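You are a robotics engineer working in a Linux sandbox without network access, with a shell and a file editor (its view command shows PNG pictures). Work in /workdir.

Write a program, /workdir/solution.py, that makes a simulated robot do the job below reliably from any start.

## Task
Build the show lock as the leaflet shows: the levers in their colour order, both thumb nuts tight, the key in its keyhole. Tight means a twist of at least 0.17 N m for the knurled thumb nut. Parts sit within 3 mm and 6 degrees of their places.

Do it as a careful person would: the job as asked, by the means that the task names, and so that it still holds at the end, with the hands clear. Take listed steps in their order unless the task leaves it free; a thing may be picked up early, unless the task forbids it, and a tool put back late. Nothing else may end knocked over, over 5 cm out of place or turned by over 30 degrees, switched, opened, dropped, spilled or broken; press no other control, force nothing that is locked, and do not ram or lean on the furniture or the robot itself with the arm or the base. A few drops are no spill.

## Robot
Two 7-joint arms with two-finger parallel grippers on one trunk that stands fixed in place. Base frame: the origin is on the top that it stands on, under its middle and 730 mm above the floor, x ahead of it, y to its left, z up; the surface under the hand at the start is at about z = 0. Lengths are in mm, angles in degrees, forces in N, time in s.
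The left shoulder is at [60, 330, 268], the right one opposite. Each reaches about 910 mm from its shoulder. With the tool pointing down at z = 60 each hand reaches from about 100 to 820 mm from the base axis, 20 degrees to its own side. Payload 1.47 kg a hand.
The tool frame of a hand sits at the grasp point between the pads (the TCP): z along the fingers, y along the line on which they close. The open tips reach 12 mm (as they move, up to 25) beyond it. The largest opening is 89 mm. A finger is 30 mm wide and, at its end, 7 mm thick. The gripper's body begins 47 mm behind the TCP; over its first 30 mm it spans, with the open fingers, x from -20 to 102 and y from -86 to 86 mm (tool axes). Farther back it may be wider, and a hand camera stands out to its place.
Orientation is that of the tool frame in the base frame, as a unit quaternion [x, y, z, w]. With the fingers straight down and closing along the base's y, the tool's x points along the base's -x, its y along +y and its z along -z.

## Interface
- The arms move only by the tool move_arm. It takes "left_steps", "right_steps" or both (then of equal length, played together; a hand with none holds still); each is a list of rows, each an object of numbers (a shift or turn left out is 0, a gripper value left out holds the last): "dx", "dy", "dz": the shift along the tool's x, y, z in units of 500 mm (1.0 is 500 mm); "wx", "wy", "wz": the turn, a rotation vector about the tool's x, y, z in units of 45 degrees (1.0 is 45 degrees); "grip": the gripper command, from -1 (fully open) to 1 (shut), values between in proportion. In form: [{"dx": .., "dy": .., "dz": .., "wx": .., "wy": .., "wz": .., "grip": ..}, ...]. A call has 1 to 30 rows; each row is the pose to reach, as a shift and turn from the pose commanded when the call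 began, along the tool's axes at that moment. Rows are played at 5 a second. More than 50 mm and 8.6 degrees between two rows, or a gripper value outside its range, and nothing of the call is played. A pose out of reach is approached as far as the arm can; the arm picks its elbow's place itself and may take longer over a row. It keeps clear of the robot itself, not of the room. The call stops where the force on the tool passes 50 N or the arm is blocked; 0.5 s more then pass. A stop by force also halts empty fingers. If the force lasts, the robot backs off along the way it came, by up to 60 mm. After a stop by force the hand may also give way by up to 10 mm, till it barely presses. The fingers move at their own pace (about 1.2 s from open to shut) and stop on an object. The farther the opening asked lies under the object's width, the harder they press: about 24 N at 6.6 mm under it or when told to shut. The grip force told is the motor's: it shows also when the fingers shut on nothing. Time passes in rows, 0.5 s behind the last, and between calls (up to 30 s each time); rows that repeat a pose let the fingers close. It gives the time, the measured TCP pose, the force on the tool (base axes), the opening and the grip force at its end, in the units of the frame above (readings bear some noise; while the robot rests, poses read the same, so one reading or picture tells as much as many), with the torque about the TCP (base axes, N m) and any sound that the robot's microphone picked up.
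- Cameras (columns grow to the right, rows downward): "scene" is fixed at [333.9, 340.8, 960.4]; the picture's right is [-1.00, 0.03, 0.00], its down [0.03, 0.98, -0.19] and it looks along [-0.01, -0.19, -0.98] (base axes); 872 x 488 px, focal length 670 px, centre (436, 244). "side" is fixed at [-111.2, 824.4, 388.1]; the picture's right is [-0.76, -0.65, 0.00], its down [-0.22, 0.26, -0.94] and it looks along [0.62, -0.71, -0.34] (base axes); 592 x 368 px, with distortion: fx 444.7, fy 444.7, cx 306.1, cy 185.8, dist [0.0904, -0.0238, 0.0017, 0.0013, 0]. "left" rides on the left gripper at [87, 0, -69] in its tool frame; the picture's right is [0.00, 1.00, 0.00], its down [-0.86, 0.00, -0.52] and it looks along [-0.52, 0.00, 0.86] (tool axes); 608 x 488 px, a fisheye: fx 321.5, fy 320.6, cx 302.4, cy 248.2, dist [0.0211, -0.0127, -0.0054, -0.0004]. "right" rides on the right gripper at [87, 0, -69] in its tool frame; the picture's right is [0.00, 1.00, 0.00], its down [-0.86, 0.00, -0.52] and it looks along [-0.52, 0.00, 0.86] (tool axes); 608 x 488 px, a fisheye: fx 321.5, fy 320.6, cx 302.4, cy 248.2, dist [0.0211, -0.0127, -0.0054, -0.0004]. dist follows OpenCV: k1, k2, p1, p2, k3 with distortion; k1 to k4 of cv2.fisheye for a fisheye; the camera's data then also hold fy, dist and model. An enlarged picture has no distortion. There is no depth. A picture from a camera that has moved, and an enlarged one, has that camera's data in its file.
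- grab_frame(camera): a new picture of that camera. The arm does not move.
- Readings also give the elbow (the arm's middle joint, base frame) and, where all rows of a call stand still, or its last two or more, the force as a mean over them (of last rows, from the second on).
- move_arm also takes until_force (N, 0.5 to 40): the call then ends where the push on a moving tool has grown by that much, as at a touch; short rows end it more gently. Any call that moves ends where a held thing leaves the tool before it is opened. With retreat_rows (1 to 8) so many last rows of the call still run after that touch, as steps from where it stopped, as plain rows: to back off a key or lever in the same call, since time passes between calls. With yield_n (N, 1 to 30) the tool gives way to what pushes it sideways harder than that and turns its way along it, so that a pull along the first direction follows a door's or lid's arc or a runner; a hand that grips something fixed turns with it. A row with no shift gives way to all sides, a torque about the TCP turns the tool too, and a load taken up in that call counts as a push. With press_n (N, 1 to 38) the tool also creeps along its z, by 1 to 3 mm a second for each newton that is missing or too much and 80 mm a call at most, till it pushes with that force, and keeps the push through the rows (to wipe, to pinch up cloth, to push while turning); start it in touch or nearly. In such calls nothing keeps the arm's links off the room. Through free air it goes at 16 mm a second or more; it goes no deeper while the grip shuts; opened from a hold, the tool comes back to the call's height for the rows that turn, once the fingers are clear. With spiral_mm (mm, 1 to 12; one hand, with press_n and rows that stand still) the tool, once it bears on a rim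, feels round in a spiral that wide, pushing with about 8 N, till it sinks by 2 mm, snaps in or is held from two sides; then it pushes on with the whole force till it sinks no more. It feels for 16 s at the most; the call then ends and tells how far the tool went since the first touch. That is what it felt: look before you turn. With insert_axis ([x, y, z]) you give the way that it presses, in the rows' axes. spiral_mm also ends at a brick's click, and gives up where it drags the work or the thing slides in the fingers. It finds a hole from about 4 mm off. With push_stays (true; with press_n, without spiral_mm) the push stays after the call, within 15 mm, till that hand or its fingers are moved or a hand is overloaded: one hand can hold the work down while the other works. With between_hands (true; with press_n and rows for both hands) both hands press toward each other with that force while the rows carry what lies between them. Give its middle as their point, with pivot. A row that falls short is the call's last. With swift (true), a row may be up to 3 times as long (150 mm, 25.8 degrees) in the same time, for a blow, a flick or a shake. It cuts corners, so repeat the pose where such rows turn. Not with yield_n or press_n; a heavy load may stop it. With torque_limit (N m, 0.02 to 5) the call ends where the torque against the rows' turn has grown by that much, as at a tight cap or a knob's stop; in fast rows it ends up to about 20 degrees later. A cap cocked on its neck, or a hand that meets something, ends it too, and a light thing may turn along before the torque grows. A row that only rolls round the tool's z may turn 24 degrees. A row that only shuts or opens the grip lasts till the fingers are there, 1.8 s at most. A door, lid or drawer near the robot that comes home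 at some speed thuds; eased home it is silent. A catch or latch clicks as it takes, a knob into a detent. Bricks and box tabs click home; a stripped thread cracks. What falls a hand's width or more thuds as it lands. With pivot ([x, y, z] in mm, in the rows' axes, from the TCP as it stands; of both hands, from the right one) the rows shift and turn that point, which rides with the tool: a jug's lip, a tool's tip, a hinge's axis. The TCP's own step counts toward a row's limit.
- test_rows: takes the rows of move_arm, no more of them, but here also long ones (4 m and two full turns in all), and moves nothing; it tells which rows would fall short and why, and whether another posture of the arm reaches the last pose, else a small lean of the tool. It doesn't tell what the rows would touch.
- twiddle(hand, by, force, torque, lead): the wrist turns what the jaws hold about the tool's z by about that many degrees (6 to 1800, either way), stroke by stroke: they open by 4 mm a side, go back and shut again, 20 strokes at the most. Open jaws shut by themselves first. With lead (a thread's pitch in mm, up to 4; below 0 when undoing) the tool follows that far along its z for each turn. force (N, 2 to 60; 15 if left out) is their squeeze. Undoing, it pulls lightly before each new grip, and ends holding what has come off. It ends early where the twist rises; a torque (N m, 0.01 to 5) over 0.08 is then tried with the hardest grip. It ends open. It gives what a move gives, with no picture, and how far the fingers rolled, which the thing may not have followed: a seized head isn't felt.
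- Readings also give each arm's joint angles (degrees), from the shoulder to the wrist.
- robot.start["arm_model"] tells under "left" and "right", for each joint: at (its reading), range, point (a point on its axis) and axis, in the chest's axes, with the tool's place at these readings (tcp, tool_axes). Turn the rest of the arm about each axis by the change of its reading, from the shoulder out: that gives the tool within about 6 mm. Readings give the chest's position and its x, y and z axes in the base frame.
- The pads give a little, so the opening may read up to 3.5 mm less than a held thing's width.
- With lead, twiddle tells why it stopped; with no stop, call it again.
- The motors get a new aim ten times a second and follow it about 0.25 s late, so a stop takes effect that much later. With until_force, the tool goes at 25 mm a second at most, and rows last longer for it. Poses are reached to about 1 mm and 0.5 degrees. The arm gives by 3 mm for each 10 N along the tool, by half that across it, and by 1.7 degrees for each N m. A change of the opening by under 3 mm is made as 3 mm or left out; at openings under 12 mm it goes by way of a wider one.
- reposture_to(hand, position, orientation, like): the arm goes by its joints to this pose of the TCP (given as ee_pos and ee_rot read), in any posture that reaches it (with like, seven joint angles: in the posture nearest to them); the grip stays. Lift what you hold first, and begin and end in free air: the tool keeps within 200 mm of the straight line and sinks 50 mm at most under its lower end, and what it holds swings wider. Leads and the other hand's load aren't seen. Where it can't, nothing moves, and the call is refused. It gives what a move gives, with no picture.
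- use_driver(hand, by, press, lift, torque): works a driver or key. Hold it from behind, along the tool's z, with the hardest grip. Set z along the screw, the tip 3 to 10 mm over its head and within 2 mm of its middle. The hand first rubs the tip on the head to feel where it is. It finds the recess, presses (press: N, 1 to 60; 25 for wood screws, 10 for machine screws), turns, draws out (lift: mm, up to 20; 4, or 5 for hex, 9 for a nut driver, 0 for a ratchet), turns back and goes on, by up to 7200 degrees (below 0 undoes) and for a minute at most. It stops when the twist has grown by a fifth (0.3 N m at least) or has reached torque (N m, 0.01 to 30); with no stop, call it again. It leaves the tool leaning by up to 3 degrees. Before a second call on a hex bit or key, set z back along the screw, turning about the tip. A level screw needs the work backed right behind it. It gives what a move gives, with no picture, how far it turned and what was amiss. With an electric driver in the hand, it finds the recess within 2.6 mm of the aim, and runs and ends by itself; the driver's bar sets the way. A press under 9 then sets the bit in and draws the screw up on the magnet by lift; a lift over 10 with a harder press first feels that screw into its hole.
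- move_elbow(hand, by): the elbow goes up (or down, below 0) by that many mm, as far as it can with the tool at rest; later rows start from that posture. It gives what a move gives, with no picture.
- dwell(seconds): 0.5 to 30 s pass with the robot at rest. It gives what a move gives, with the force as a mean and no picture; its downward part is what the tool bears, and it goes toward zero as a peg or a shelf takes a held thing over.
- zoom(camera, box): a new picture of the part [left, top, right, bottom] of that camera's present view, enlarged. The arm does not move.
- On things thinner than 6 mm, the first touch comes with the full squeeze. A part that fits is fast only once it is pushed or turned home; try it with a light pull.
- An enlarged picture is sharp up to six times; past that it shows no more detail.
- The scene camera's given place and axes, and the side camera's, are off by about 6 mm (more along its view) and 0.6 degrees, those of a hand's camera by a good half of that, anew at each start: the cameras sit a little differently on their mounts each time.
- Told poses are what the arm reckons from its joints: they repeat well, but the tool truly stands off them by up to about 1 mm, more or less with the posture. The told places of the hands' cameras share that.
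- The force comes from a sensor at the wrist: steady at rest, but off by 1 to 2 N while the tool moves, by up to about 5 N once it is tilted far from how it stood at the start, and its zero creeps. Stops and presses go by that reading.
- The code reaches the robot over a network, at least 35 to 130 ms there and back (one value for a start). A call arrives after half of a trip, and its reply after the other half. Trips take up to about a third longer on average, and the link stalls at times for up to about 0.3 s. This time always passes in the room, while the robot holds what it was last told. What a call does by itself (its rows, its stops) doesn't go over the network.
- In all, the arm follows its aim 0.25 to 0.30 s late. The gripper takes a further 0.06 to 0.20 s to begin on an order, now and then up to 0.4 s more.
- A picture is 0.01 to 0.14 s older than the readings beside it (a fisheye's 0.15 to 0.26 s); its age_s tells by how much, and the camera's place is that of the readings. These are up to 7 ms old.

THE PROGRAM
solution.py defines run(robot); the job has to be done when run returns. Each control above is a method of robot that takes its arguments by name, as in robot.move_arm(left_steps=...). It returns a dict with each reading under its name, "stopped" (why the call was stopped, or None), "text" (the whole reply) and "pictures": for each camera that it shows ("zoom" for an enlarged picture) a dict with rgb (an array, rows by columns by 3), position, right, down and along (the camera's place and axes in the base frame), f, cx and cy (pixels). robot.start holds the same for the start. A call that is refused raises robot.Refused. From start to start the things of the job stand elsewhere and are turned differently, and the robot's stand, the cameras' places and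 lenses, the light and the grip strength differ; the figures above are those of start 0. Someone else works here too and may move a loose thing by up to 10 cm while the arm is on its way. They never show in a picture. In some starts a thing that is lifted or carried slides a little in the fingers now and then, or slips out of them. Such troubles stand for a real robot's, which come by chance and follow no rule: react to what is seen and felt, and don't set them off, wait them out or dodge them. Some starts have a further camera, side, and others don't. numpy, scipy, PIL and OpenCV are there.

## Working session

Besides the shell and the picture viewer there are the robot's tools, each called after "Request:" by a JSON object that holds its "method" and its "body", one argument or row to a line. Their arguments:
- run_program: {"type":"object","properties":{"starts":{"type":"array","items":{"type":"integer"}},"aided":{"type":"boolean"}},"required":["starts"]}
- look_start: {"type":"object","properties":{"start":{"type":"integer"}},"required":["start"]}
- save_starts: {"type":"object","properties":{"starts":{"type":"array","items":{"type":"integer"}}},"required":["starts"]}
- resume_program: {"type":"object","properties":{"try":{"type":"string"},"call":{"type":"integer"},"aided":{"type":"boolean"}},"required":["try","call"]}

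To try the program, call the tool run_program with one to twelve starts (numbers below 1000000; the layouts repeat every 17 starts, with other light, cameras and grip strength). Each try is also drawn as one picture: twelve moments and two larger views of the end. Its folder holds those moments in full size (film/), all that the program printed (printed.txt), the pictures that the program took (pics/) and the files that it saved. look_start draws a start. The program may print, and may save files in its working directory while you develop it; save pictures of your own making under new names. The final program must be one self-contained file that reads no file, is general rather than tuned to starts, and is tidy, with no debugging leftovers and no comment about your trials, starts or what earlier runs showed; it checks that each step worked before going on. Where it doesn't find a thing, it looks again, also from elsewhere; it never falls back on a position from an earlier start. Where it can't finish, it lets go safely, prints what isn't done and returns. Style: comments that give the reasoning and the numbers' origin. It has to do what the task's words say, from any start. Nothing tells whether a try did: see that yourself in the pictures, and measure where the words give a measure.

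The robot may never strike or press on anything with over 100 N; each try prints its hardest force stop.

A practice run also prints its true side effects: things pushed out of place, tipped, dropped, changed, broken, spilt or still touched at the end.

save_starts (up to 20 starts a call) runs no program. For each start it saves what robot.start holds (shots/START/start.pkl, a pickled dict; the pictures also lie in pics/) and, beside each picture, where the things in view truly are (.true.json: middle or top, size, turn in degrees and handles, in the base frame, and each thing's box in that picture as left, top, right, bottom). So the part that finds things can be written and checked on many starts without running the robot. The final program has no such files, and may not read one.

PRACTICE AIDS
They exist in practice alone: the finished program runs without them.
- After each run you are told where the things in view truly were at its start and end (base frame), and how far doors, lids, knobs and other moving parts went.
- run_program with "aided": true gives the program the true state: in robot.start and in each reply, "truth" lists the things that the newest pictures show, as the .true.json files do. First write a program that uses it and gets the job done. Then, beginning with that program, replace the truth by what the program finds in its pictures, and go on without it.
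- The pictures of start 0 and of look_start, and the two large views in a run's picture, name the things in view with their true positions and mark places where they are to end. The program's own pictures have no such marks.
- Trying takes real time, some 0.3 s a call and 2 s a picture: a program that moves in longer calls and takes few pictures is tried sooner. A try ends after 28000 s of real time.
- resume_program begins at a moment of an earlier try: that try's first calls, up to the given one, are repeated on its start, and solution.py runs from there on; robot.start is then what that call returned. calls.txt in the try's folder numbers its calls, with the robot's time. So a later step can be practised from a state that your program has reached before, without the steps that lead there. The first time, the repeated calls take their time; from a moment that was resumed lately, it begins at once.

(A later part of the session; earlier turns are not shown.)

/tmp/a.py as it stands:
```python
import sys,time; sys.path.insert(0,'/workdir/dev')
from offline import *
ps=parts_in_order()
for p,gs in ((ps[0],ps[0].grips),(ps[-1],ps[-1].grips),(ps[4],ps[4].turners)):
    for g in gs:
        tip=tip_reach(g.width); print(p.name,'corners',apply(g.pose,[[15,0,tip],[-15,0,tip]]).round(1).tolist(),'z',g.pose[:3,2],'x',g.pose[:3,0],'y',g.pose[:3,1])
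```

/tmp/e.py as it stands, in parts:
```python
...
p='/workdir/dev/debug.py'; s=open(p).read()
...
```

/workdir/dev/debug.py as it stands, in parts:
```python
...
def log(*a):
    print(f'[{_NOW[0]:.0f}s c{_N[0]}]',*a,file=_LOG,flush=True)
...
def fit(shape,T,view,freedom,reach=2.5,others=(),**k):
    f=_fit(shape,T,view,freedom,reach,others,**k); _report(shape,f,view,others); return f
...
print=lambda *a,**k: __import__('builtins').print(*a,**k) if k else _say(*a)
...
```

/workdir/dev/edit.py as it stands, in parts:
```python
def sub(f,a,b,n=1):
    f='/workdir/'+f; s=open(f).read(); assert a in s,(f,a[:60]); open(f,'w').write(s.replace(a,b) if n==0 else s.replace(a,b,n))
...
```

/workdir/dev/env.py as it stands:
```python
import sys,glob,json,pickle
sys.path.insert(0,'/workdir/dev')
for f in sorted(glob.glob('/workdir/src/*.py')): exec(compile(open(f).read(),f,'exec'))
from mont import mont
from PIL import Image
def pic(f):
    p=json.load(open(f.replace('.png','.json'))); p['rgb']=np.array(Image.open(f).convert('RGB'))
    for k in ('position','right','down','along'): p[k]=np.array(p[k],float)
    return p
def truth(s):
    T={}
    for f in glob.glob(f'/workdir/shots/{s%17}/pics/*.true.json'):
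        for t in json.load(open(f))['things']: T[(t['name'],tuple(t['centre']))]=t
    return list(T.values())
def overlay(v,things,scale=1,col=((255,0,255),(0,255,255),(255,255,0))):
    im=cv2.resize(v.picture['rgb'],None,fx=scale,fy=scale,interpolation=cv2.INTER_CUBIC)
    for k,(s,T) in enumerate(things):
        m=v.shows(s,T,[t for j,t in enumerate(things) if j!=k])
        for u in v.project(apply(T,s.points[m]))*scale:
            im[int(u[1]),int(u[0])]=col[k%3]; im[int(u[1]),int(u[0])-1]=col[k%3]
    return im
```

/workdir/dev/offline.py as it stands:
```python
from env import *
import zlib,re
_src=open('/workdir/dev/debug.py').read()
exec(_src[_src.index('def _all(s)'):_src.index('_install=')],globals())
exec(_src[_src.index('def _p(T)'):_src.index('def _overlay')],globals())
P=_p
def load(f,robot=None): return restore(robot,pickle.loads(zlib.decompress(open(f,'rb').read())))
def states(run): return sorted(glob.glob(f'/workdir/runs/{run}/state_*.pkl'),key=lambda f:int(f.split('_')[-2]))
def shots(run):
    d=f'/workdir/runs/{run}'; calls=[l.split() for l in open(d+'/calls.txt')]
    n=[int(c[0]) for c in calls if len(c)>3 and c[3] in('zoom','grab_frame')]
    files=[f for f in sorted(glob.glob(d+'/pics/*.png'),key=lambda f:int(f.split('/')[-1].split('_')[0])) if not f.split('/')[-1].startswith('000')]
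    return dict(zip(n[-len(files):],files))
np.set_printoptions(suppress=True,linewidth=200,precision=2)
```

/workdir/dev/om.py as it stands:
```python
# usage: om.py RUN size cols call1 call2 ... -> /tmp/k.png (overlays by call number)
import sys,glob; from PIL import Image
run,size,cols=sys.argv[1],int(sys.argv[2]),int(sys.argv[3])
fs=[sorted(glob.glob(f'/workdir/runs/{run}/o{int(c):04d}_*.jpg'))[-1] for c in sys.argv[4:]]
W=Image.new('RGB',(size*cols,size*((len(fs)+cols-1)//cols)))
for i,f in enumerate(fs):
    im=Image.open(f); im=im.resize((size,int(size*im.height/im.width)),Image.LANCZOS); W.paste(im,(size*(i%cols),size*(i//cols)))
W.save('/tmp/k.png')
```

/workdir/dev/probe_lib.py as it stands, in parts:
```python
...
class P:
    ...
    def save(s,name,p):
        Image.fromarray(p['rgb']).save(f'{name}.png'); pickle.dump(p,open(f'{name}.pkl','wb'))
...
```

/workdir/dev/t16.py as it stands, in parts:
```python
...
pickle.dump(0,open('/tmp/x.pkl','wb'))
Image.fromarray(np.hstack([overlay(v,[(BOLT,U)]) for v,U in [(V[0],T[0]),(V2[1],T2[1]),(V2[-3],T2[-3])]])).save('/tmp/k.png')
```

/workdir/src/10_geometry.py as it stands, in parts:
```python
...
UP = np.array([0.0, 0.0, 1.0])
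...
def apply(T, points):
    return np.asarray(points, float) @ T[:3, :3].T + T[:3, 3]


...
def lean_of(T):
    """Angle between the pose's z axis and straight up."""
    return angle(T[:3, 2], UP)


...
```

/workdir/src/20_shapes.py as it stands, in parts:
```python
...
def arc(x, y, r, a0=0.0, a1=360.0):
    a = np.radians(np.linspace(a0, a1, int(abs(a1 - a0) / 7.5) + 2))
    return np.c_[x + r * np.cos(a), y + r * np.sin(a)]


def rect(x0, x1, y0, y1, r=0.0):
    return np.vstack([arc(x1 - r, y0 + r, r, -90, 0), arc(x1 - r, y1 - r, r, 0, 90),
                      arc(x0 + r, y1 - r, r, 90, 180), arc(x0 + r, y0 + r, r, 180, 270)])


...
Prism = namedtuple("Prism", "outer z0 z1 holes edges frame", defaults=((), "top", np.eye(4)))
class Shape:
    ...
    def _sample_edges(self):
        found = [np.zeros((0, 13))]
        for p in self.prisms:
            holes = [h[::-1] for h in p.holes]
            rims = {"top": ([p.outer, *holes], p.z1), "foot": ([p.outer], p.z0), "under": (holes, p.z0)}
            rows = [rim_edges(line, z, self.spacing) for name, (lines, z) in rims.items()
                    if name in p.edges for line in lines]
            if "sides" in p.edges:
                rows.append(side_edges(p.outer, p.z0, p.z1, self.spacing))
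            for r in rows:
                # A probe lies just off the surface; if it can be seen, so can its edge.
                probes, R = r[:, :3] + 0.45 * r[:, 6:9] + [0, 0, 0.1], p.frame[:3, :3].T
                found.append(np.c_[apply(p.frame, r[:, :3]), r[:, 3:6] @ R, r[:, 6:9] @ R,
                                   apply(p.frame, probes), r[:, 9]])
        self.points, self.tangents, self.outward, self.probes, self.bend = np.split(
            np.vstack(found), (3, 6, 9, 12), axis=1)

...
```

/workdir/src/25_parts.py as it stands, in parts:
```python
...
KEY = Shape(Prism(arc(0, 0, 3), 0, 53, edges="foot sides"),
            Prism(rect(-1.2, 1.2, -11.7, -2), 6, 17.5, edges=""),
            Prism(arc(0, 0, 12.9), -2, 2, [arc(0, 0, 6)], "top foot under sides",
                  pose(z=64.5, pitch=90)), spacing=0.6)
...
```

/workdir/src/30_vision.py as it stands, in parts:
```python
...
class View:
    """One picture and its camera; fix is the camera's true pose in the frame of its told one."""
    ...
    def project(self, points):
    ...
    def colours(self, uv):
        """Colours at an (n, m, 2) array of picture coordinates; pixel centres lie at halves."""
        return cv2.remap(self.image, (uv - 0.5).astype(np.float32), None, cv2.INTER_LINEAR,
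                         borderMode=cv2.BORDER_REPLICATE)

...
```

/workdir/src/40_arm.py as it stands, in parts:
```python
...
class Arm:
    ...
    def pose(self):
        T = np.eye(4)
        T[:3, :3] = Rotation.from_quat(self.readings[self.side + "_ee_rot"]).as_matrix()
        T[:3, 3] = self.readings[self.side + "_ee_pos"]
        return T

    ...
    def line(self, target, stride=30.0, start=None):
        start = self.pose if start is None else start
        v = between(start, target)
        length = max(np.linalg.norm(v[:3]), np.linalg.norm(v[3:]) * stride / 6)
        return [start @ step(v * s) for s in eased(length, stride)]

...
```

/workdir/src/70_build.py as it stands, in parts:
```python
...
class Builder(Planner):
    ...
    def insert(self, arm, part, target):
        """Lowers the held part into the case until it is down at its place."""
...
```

```bash
cd /workdir
cat dev/edit.py; cat dev/t18.py | head -50
```

```text
def sub(f,a,b,n=1):
    f='/workdir/'+f; s=open(f).read(); assert a in s,(f,a[:60]); open(f,'w').write(s.replace(a,b) if n==0 else s.replace(a,b,n))
def between(f,a,b,new):
    f='/workdir/'+f; s=open(f).read(); i=s.index(a); j=s.index(b,i) if b else len(s); open(f,'w').write(s[:i]+new+s[j:])
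from t17 import *
def go(NAME,make,d,z0=0,fr=(3,3,.25,.05,.05,3)):
    V,T,N=collect(NAME,None,z0); T2=[]
    for v,U in zip(V,T):
        c=apply(U,make(d).centre); W=v.nearer_and_farther(make(d),U,[z0-U[2,3]])[0]; T2.append(W)
    d,Ts=refine(make,d,list(d),V,T2,freedom=fr,reach=(.9,.8,.7,.6,.5,.4,.35,.3,.3,.3))
    s=make(d); R=np.array([(f.pose[2,3]-z0,f.score,*between(U,f.pose)[3:5]) for v,U in zip(V,Ts) for f in [fit(s,U,[v],(5,5,5,2,2,3),1.0)]]); N=np.array(N)
    for n in (1,2): r=R[N[:,1]==n]; print('  ',n,'mean',r.mean(0),'std',r.std(0))
    return d
def bolt(d):
    g=type('G',(),d)
    return Shape(Prism(outline([g.x0,-g.w],arc(g.nx,-g.w-2,g.nr,156,24),[g.x1,-g.w],[g.x1,g.w],[g.x0,g.w]),0,g.zp,[rect(g.s0,g.s1,-g.sw,g.sw,g.sw-.01)]),
      Prism(rect(g.x1,g.x2,-g.hw,g.hw),g.zb,g.zh,edges="top foot"),Prism(rect(g.t0,g.t1,-g.tw,g.tw),0,g.zt),spacing=0.8)
go('BOLT',bolt,dict(x0=-56,w=8,nx=-20,nr=5,x1=18.5,zp=3.55,s0=-47.5,s1=-28.5,sw=3.5,x2=55.85,hw=10.8,zb=.6,zh=20.55,t0=-5,t1=-.9,tw=2.35,zt=21.5))
def latch(d):
    g=type('G',(),d)
    return Shape(Prism(outline([g.x0,-g.tw],[g.x1,-g.tw],[g.x1,-g.w],[g.x2,-g.w],[g.x2,g.w],[g.x1,g.w],[g.x1,g.tw],[g.x0,g.tw]),0,g.zb),
      Prism(outline([g.x2,-g.hw],[g.x3,-g.hw],[g.x3,g.ny],[g.x4,g.hw],[g.x2,g.hw]),0,g.zh),spacing=0.7)
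go('LATCH',latch,dict(x0=-51,x1=-46.2,x2=23.1,x3=51,x4=41,tw=5.8,w=2.85,hw=6.7,ny=-5.1,zb=8,zh=20))
def sleeve(d):
    g=type('G',(),d)
    return Shape(Prism(outline(arc(0,0,g.r,-72.1,252.1),arc(0,0,g.h,233,-53)),g.z0,g.z1,edges="top foot"),spacing=0.4)
go('SLEEVE',sleeve,dict(r=7.5,h=3.85,z0=0,z1=23))
def foll(d):
    g=type('G',(),d)
    return Shape(Prism(arc(0,0,g.r0),g.z0,g.z1,edges="foot"),Prism(outline(arc(0,0,g.r1,-71.3,71.3),arc(0,g.ey,g.er,0,180),arc(0,0,g.r1,108.7,251.3),arc(0,-g.ey,g.er,180,360)),g.z1,g.z2,edges="top foot"),Prism(arc(0,0,g.r2),g.z2,g.z3,[rect(-g.q,g.q,-g.q,g.q)]),spacing=0.5)
go('FOLLOWER',foll,dict(r0=6.7,z0=0,z1=9.3,r1=9.5,ey=11,er=3.05,z2=16.2,r2=6.8,z3=32,q=4))
```

```bash
cd /workdir; python3 - <<'E'
import sys; sys.path.insert(0,'dev')
from offline import *
r='019_start35'; b=load(states(r)[-1]); S=shots(r)
out=[]
for c,(x,y) in ((1227,(357,498)),(1050,(254,400))):
    v=View(pic(S[max(k for k in S if k<=c)]),b.left.fix)
    print(v.eye)
    T={1227:None}.get(c)
    best=None
    for yaw in range(0,360,3):
        for side in (0,180):
            pass
    poses=[pose(x,y,3,yaw)@pose(pitch=90)@pose(yaw=s) for yaw in range(0,360,3) for s in (0,180)]
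    fs=[]
    for U in poses:
        f=fit(KEY.whole,U,[v],(4,4,.3,.5,.5,4),2.5); fs.append(f)
    f=max(fs,key=lambda f:f.score); print(f.score,f.pose)
    up=np.sign(f.pose[2,0])
    for h in (2,1.2):
        gz,gy=np.meshgrid(np.arange(-5,85,.07),np.arange(-16,16,.07))
        pts=apply(f.pose,np.stack([np.full_like(gz,up*h),gy,gz],-1))
        im=v.colours(v.project(pts)).astype(np.uint8).copy()
        for z in range(0,85,5): cv2.line(im,(int((z+5)/.07),0),(int((z+5)/.07),14),(255,0,0),1); cv2.putText(im,str(z),(int((z+5)/.07)+2,26),0,.4,(255,255,0))
        for yy in range(-15,16,5): cv2.line(im,(0,int((yy+16)/.07)),(14,int((yy+16)/.07)),(255,0,0),1)
        if h==2: out.append(im)
Image.fromarray(np.vstack(out)).save('/tmp/k.png')
E
```

```text
[428.6  434.67 182.65]
0.7064645217613683 [[  0.     0.9   -0.44 359.32]
 [  0.    -0.44  -0.9  497.29]
 [ -1.     0.    -0.     2.93]
 [  0.     0.     0.     1.  ]]
[441.12 376.75 125.16]
0.7634604010012218 [[ -0.01   0.52   0.85 255.19]
 [ -0.    -0.85   0.52 400.21]
 [  1.     0.     0.01   2.54]
 [  0.     0.     0.     1.  ]]
```

View /tmp/k.png

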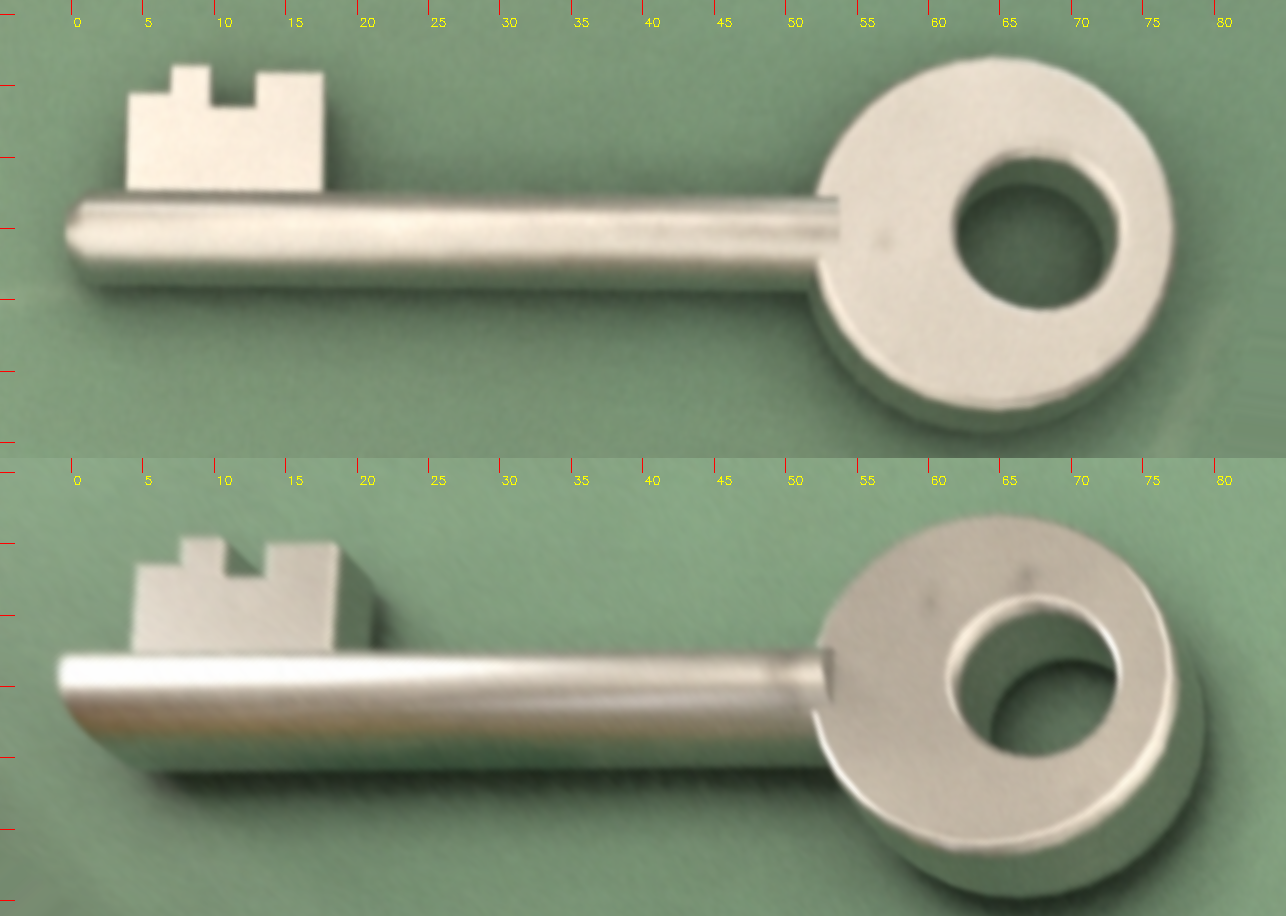

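```bash
cd /workdir/dev; cat t15.py | head -30; python3 - <<'E'
from edit import *
# ---- key model
sub('src/25_parts.py','''            Prism(rect(-1.2, 1.2, -11.7, -2), 6, 17.5, edges=""),
            Prism(arc(0, 0, 12.9), -2, 2, [arc(0, 0, 6)], "top foot under sides",''','''            Prism(rect(-1.3, 1.3, -11.2, -2), 4, 17.7, edges=""),
            Prism(arc(0, 0, 12.8), -2, 2, [arc(-3, 0, 5.6)], "top foot under sides",''')
sub('src/20_shapes.py','''                probes, R = r[:, :3] + 0.45 * r[:, 6:9] + [0, 0, 0.1], p.frame[:3, :3].T
''','''                off = 0.1 if lean_of(p.frame) < 1 else 0.4 * np.sign(r[:, 2:3])
                probes, R = r[:, :3] + 0.45 * r[:, 6:9] + off * UP, p.frame[:3, :3].T
''')
E
python3 t15.py key KEY 2>&1 | tail -12
```

```text
from t14 import *
import sys
name,NAME=sys.argv[1],sys.argv[2]
def one(s):
    run=f'018_start{s}'; b=load(states(run)[-1]); part=[p for p in b.parts if p.name.endswith(name)][0]
    for p in b.parts: p.pose=None
    b.case.pose=None; b.block.pose=None
    out=f'{s}:'; grip=None
    for c,v,U,lifted,tool,gap in held_shots(run,'.*'+name,NAME):
        class A:
            pose=tool
            def look_closely(s,*a): return v
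        if not lifted: grip=Grip(inv(U)@tool,part.grips[0].width); out+='\n   '
        try: g=b.look_at_held(A(),part,grip,lifted)
        except Trouble: out+=f' c{c} TROUBLE'; continue
        T=tool@inv(g.pose); sc=fit(part.shape,T,[v],[.01]*6,.5).score
        d=between(g.pose,grip.pose); out+=f' c{c}[{d[0]:.1f} {d[2]:.1f} p{d[4]:.1f} s{sc:.2f}]'; grip=g
    return out
from multiprocessing import Pool
with Pool(4) as p: print('\n'.join(p.map(one,(3,6,8,9,11,12,13,14,15,16))))
11:
    c610[8.0 0.7 p-14.8 s0.89] c615[-3.5 4.7 p9.7 s0.93] c620[-0.1 -0.2 p0.2 s0.95]
12:
    c978[0.2 0.2 p-10.2 s0.88] c982[-0.5 -0.1 p1.5 s0.71] c987[-0.3 0.0 p1.0 s0.70]
13:
    c630[0.3 0.3 p-10.2 s0.89] c634[-0.4 -0.0 p1.4 s0.76] c639[-0.5 -0.0 p1.5 s0.73]
14:
    c891[0.4 0.3 p-10.1 s0.90] c895[-0.6 0.0 p1.8 s0.76] c900[-0.2 -0.1 p0.7 s0.73]
15:
    c727[0.1 0.2 p-9.9 s0.87] c731[-0.4 -0.0 p1.3 s0.76] c736[-0.4 -0.1 p1.1 s0.74]
16:
    c744[0.5 0.3 p-10.3 s0.86] c748[-0.5 -0.1 p1.4 s0.72] c753[0.1 -0.0 p-0.2 s0.78]
```

```bash
cd /workdir/dev; cat t14.py | head -24; cp ../src/25_parts.py /tmp/new25.py; cp ../keep/src_019/25_parts.py ../src/25_parts.py; python3 t15.py key KEY 2>&1 | tail -8; cp /tmp/new25.py ../src/25_parts.py; python3 om.py 018_start13 450 3 630 634 639
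```

```text
from offline import *
src=open('dims.py').read(); exec(src[src.index('def refine'):])
def held_shots(run,name,NAME):
    """pictures of the part in the fingers: (call, view, fitted pose, lifted)"""
    sh=shots(run); st=states(run); out=[]; side='left'; lines=open(f'/workdir/runs/{run}/log.txt').read().split('\n')
    b=load(st[-1]); first=False
    for i,l in enumerate(lines):
        if '] plan ===' in l: first=True
        m=re.match(r'\[\d+s c(\d+)\] look_at_held '+name+r' change .* gap ([\d.]+)',l)
        if m:
            c=int(m[1]); fits=[k for k in lines[i-3:i] if f'c{c}]   fit {NAME}' in k]
            v=list(map(float,re.search(r'\(([-\d.]+),([-\d.]+),([-\d.]+) y([-\d.]+)',fits[0]).groups()))
            p=pic(sh[c]); 
            side=[k for k in lines[:i] if '] travel ' in k][-1].split()[3]
            arm=getattr(b,side); tool=View(p).told@inv(arm.mount)
            out.append((c,View(p,arm.fix,[(finger_shape(float(m[2])),tool)]),pose(*v),not first,tool,float(m[2]))); first=False
    return out
if __name__=='__main__':
    V=[];T=[]
    for s in (3,6,8,9,11,12,13,14,15,16):
        for c,v,U,lifted,tool,gap in held_shots(f'018_start{s}','nut','NUT'):
            if not lifted and lean_of(tool)>175: V.append(v);T.append(U); print(s,c,P(U),gap)
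    def make(d): return Shape(Prism(arc(0,0,7),0,4,[arc(0,0,3.15)],""),Prism(arc(0,0,d['r2']),4,d['z2'],[arc(0,0,d['h2'])]),Prism(arc(0,0,d['r1']),d['z2'],13,[arc(0,0,d['h1'])]),spacing=0.5)
    d=dict(r1=11.5,r2=12.2,z2=12.3,h1=3.85,h2=3.15)
13:
    c630[0.4 0.3 p-10.3 s0.89] c634[-0.4 0.0 p1.3 s0.75] c639[-0.5 -0.0 p1.5 s0.73]
14:
    c891[0.3 0.3 p-10.1 s0.86] c895[-0.6 0.1 p1.7 s0.74] c900[-0.2 -0.1 p0.7 s0.71]
15:
    c727[0.1 0.2 p-9.8 s0.86] c731[-0.8 0.1 p2.4 s0.75] c736[-0.3 -0.1 p1.1 s0.74]
16:
    c744[0.5 0.3 p-10.2 s0.86] c748[-0.4 0.1 p1.4 s0.73] c753[-0.5 -0.0 p1.4 s0.85]
```

View /tmp/k.png

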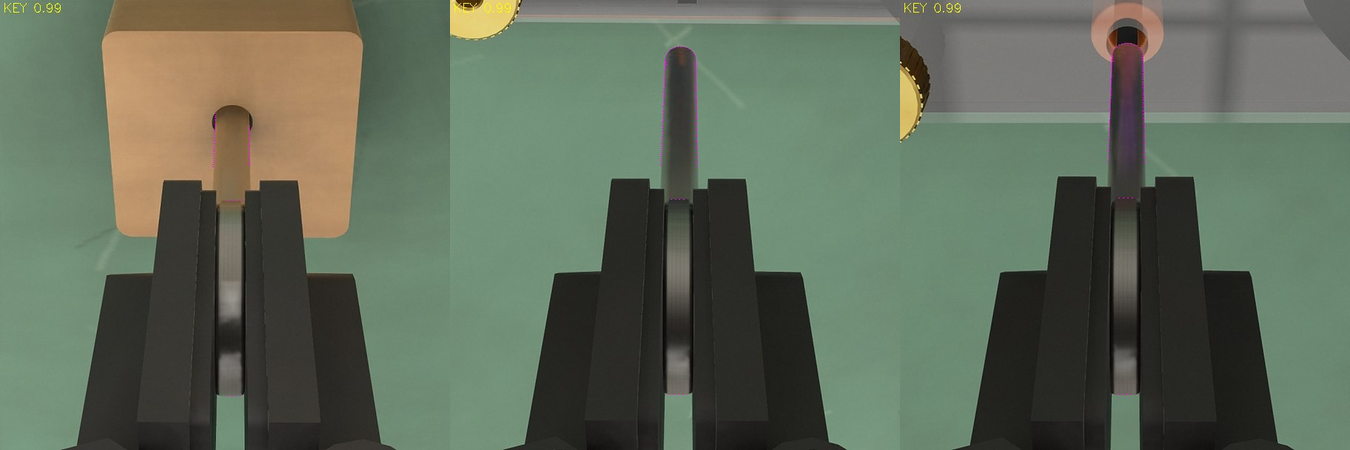

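```bash
cd /workdir; grep -h "DROP\|inspect\|plan_drag.*cost" runs/019_start44/log.txt | cut -c1-150 | tr -s ' '; grep -h "inspect >>> sleeve\|find sleeve\|plan === sleeve" runs/019_start36/log.txt | cut -c1-150| tr -s ' '; python3 - <<'E'
import sys; sys.path.insert(0,'dev')
from offline import *
r='019_start44'; S=shots(r); L=open(f'runs/{r}/log.txt').read().split('\n')
cs=[int(re.match(r'\[\d+s c(\d+)',l)[1]) for l in L if 'inspect >>>' in l and any(k in l for k in ('follower','red','gold','collar','cover','key'))]
W=Image.new('RGB',(4*380,2*305))
for i,c in enumerate(cs[:8]):
    k=sorted(x for x in S if x<=c)[-2]; W.paste(Image.open(S[k]).resize((380,305)),(380*(i%4),305*(i//4)))
W.save('/tmp/k.png')
E
```

```text
[252s c169] PRINT DROP latch bar case
[304s c200] plan_drag === latch bar (184.8,160.7,34.2 y96.2 l170.5) to (177.3,173.7,34.2 y96.2 l170.5) right cost 6.1 (190.7,133.8,65.8 y90.0 l180.0)
[435s c274] inspect >>> latch bar [0.5 0.3] [ 0.1 0.5 -0. 0.1 -0.1 -0.3]
[504s c313] inspect >>> bolt [0.2 0.3] [ 0.1 0.1 0.2 -0.1 0. 0.3]
[544s c344] inspect >>> sleeve [0.5 1. ] [ 0. 0.5 -0. 0. 0. -1. ]
[575s c362] PRINT DROP follower case
[613s c384] plan_drag === follower (191.8,72.6,32.0 y-98.2 l69.1) to (204.8,80.1,32.0 y-98.2 l69.1) right cost 1.0 (203.9,68.9,75.0 y60.0 l180.0)
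[667s c416] plan_drag === follower (195.7,72.3,35.6 y63.9 l99.5) to (188.2,85.3,35.6 y63.9 l99.5) left cost 2.6 (203.8,74.1,68.2 y-0.0 l180.0)
[707s c441] plan_drag === follower (196.0,73.6,34.5 y62.5 l99.6) to (188.5,86.6,34.5 y62.5 l99.6) left cost 3.1 (209.0,70.4,67.1 y180.0 l180.0)
[751s c468] plan_drag === follower (195.6,73.2,34.8 y-120.5 l99.3) to (188.1,86.2,34.8 y-120.5 l99.3) left cost 3.4 (208.6,76.8,67.5 y-30.0 l180.0)
[783s c489] plan_drag === follower (196.2,72.5,35.0 y-116.9 l99.7) to (188.7,85.5,35.0 y-116.9 l99.7) left cost 4.7 (209.0,77.0,67.6 y-60.0 l180.0)
[986s c614] inspect >>> follower [0.5 0.3] [ 0.5 0. 0.1 -0. -0.1 0.3]
[1027s c644] inspect >>> red lever [0.4 0.3] [ 0.4 -0.1 -0. -0. -0.2 -0.3]
[1056s c661] PRINT DROP blue lever case
[1124s c706] plan_drag === blue lever (214.3,116.6,36.1 y93.8 l16.9) to (214.3,86.6,36.1 y93.8 l16.9) right cost 2.8 (208.6,103.3,72.3 y120.0 l180.0)
[1165s c728] inspect >>> blue lever [0.9 0.5] [ 0.4 0.6 0.4 -0.2 -0.1 0.5]
[1213s c761] inspect >>> gold lever [0.1 0.5] [ 0.1 -0. 0.1 0. -0. 0.5]
[1254s c790] inspect >>> green lever [0.3 0.2] [-0.1 -0.3 0.1 0.1 -0.1 0.2]
[1314s c830] inspect >>> purple lever [0.2 0.4] [-0.2 0.1 -0.1 0. -0.1 0.4]
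[1351s c859] inspect >>> collar [0.6 0.1] [ -0.1 -0.6 0.1 -0.1 0.2 -80. ]
[1381s c876] PRINT DROP cover case
[1492s c945] inspect >>> cover [0.5 0.1] [-0. -0.5 0.2 -0.1 0.1 0. ]
[1689s c977] inspect >>> nut [0.3 0.1] [ -0. -0. -0.3 -0. 0. -80. ]
[1884s c1012] inspect >>> nut [0.1 0. ] [ 0.1 -0. -0.1 0. -0. -120. ]
[1939s c1041] PRINT DROP key case
[1981s c1075] inspect >>> key [2. 0.7] [ 1.1 1.2 0.5 -0.2 0.3 -0.5]
[587s c327] plan === sleeve (224.2,137.5,0.0 y-16.7 l0.1) left cost 1.6 gap 25.0 pick [-49. 251. 38. 122. -0. 0. 0.] place [-34. 294. 61. 31.]
[636s c358] find sleeve (307.7,165.9,34.3 y-133.2 l93.3)
[636s c360] plan === sleeve (307.7,165.9,34.3 y-133.2 l93.3) left cost 10.5 gap 25.0 pick [-34. 309. 55. -9. -0. 0. 0.] RELAY w15
[681s c383] plan === sleeve (300.0,300.2,-0.2 y-171.8 l0.0) left cost 1.4 gap 25.0 pick [ -8. 243. 38. -74. -0. -0. 0.] place [-34. 294. 61. 31
[703s c398] find sleeve (303.2,299.9,7.4 y0.2 l90.0)
[703s c400] plan === sleeve (303.2,299.9,7.4 y0.2 l90.0) left cost 5.2 gap 25.0 pick [ -8. 246. 26. 98. -0. 0. -0.] RELAY w15
[761s c429] plan === sleeve (379.9,339.9,-0.2 y-36.2 l0.0) left cost 1.3 gap 25.0 pick [ 2. 322. 38. 52. 0. -0. -0.] place [-34. 294. 61. 31.
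[835s c490] inspect >>> sleeve [ 4.5 12. ] [ 0. 4.5 0. -0.1 0.2 -12. ]
[856s c504] find sleeve (299.8,166.6,24.8 y150.1 l16.0)
[856s c506] plan === sleeve (299.8,166.6,24.8 y150.1 l16.0) left cost 4.1 gap 25.0 pick [-34. 295. 59. 34. -0. -0. -0.] RELAY w15
[893s c526] plan === sleeve (220.0,140.2,-0.2 y180.0 l0.0) left cost 1.3 gap 25.0 pick [-50. 251. 38. -40. 0. 0. -0.] place [-34. 294. 62. 31.
[937s c556] inspect >>> sleeve [0.3 0.4] [ 0.2 0.2 0.1 -0. 0.1 -0.3]
```

View /tmp/k.png

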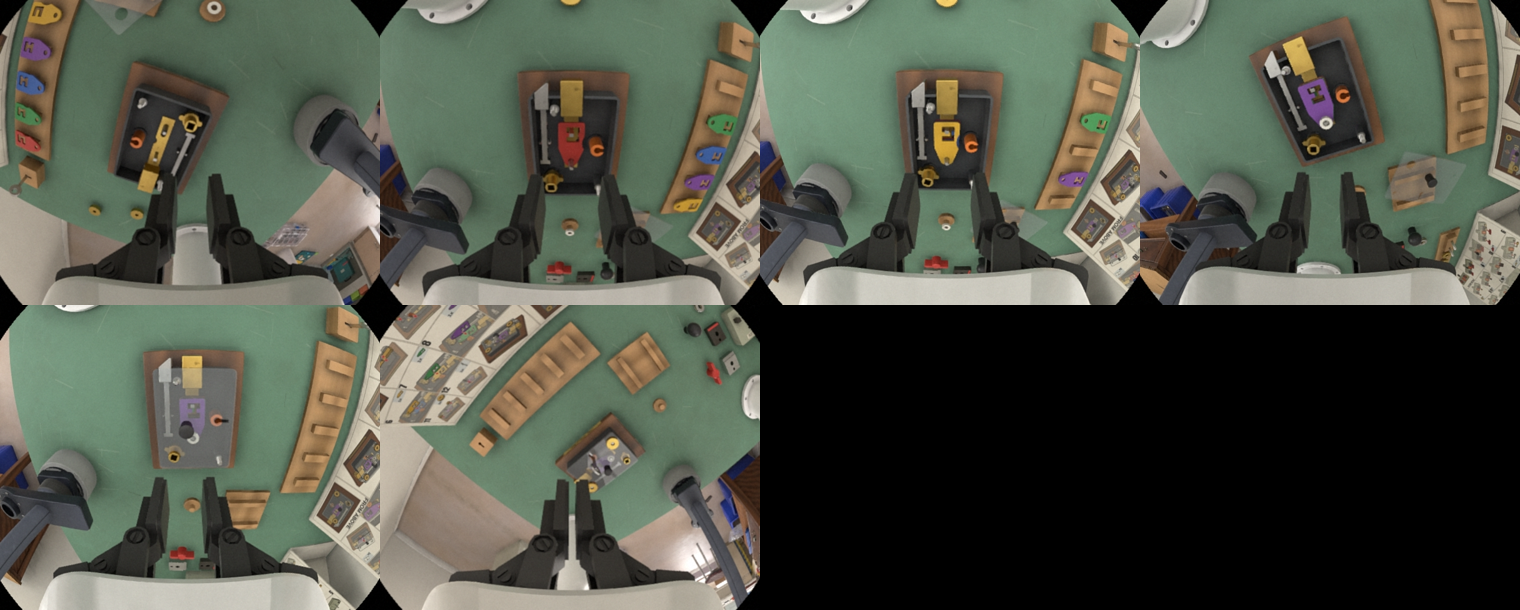

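```bash
cd /workdir; ls; wc -l src/*; cat dev/build.sh
```

```text
dev
keep
m.png
m0.png
m1.png
m2.png
pics
runs
shots
solution.py
src
start0
    28 src/00_head.py
    62 src/10_geometry.py
   182 src/20_shapes.py
    74 src/25_parts.py
   182 src/30_vision.py
    33 src/35_colour.py
   273 src/40_arm.py
   147 src/45_job.py
   184 src/50_table.py
   332 src/60_bench.py
   184 src/65_plan.py
   357 src/70_build.py
  2038 total
#!/bin/bash
cd /workdir; cat src/*.py > solution.py
for a in "$@"; do cat dev/$a.py >> solution.py; done
python3 -m py_compile solution.py && rm -rf __pycache__ && wc -l solution.py
```

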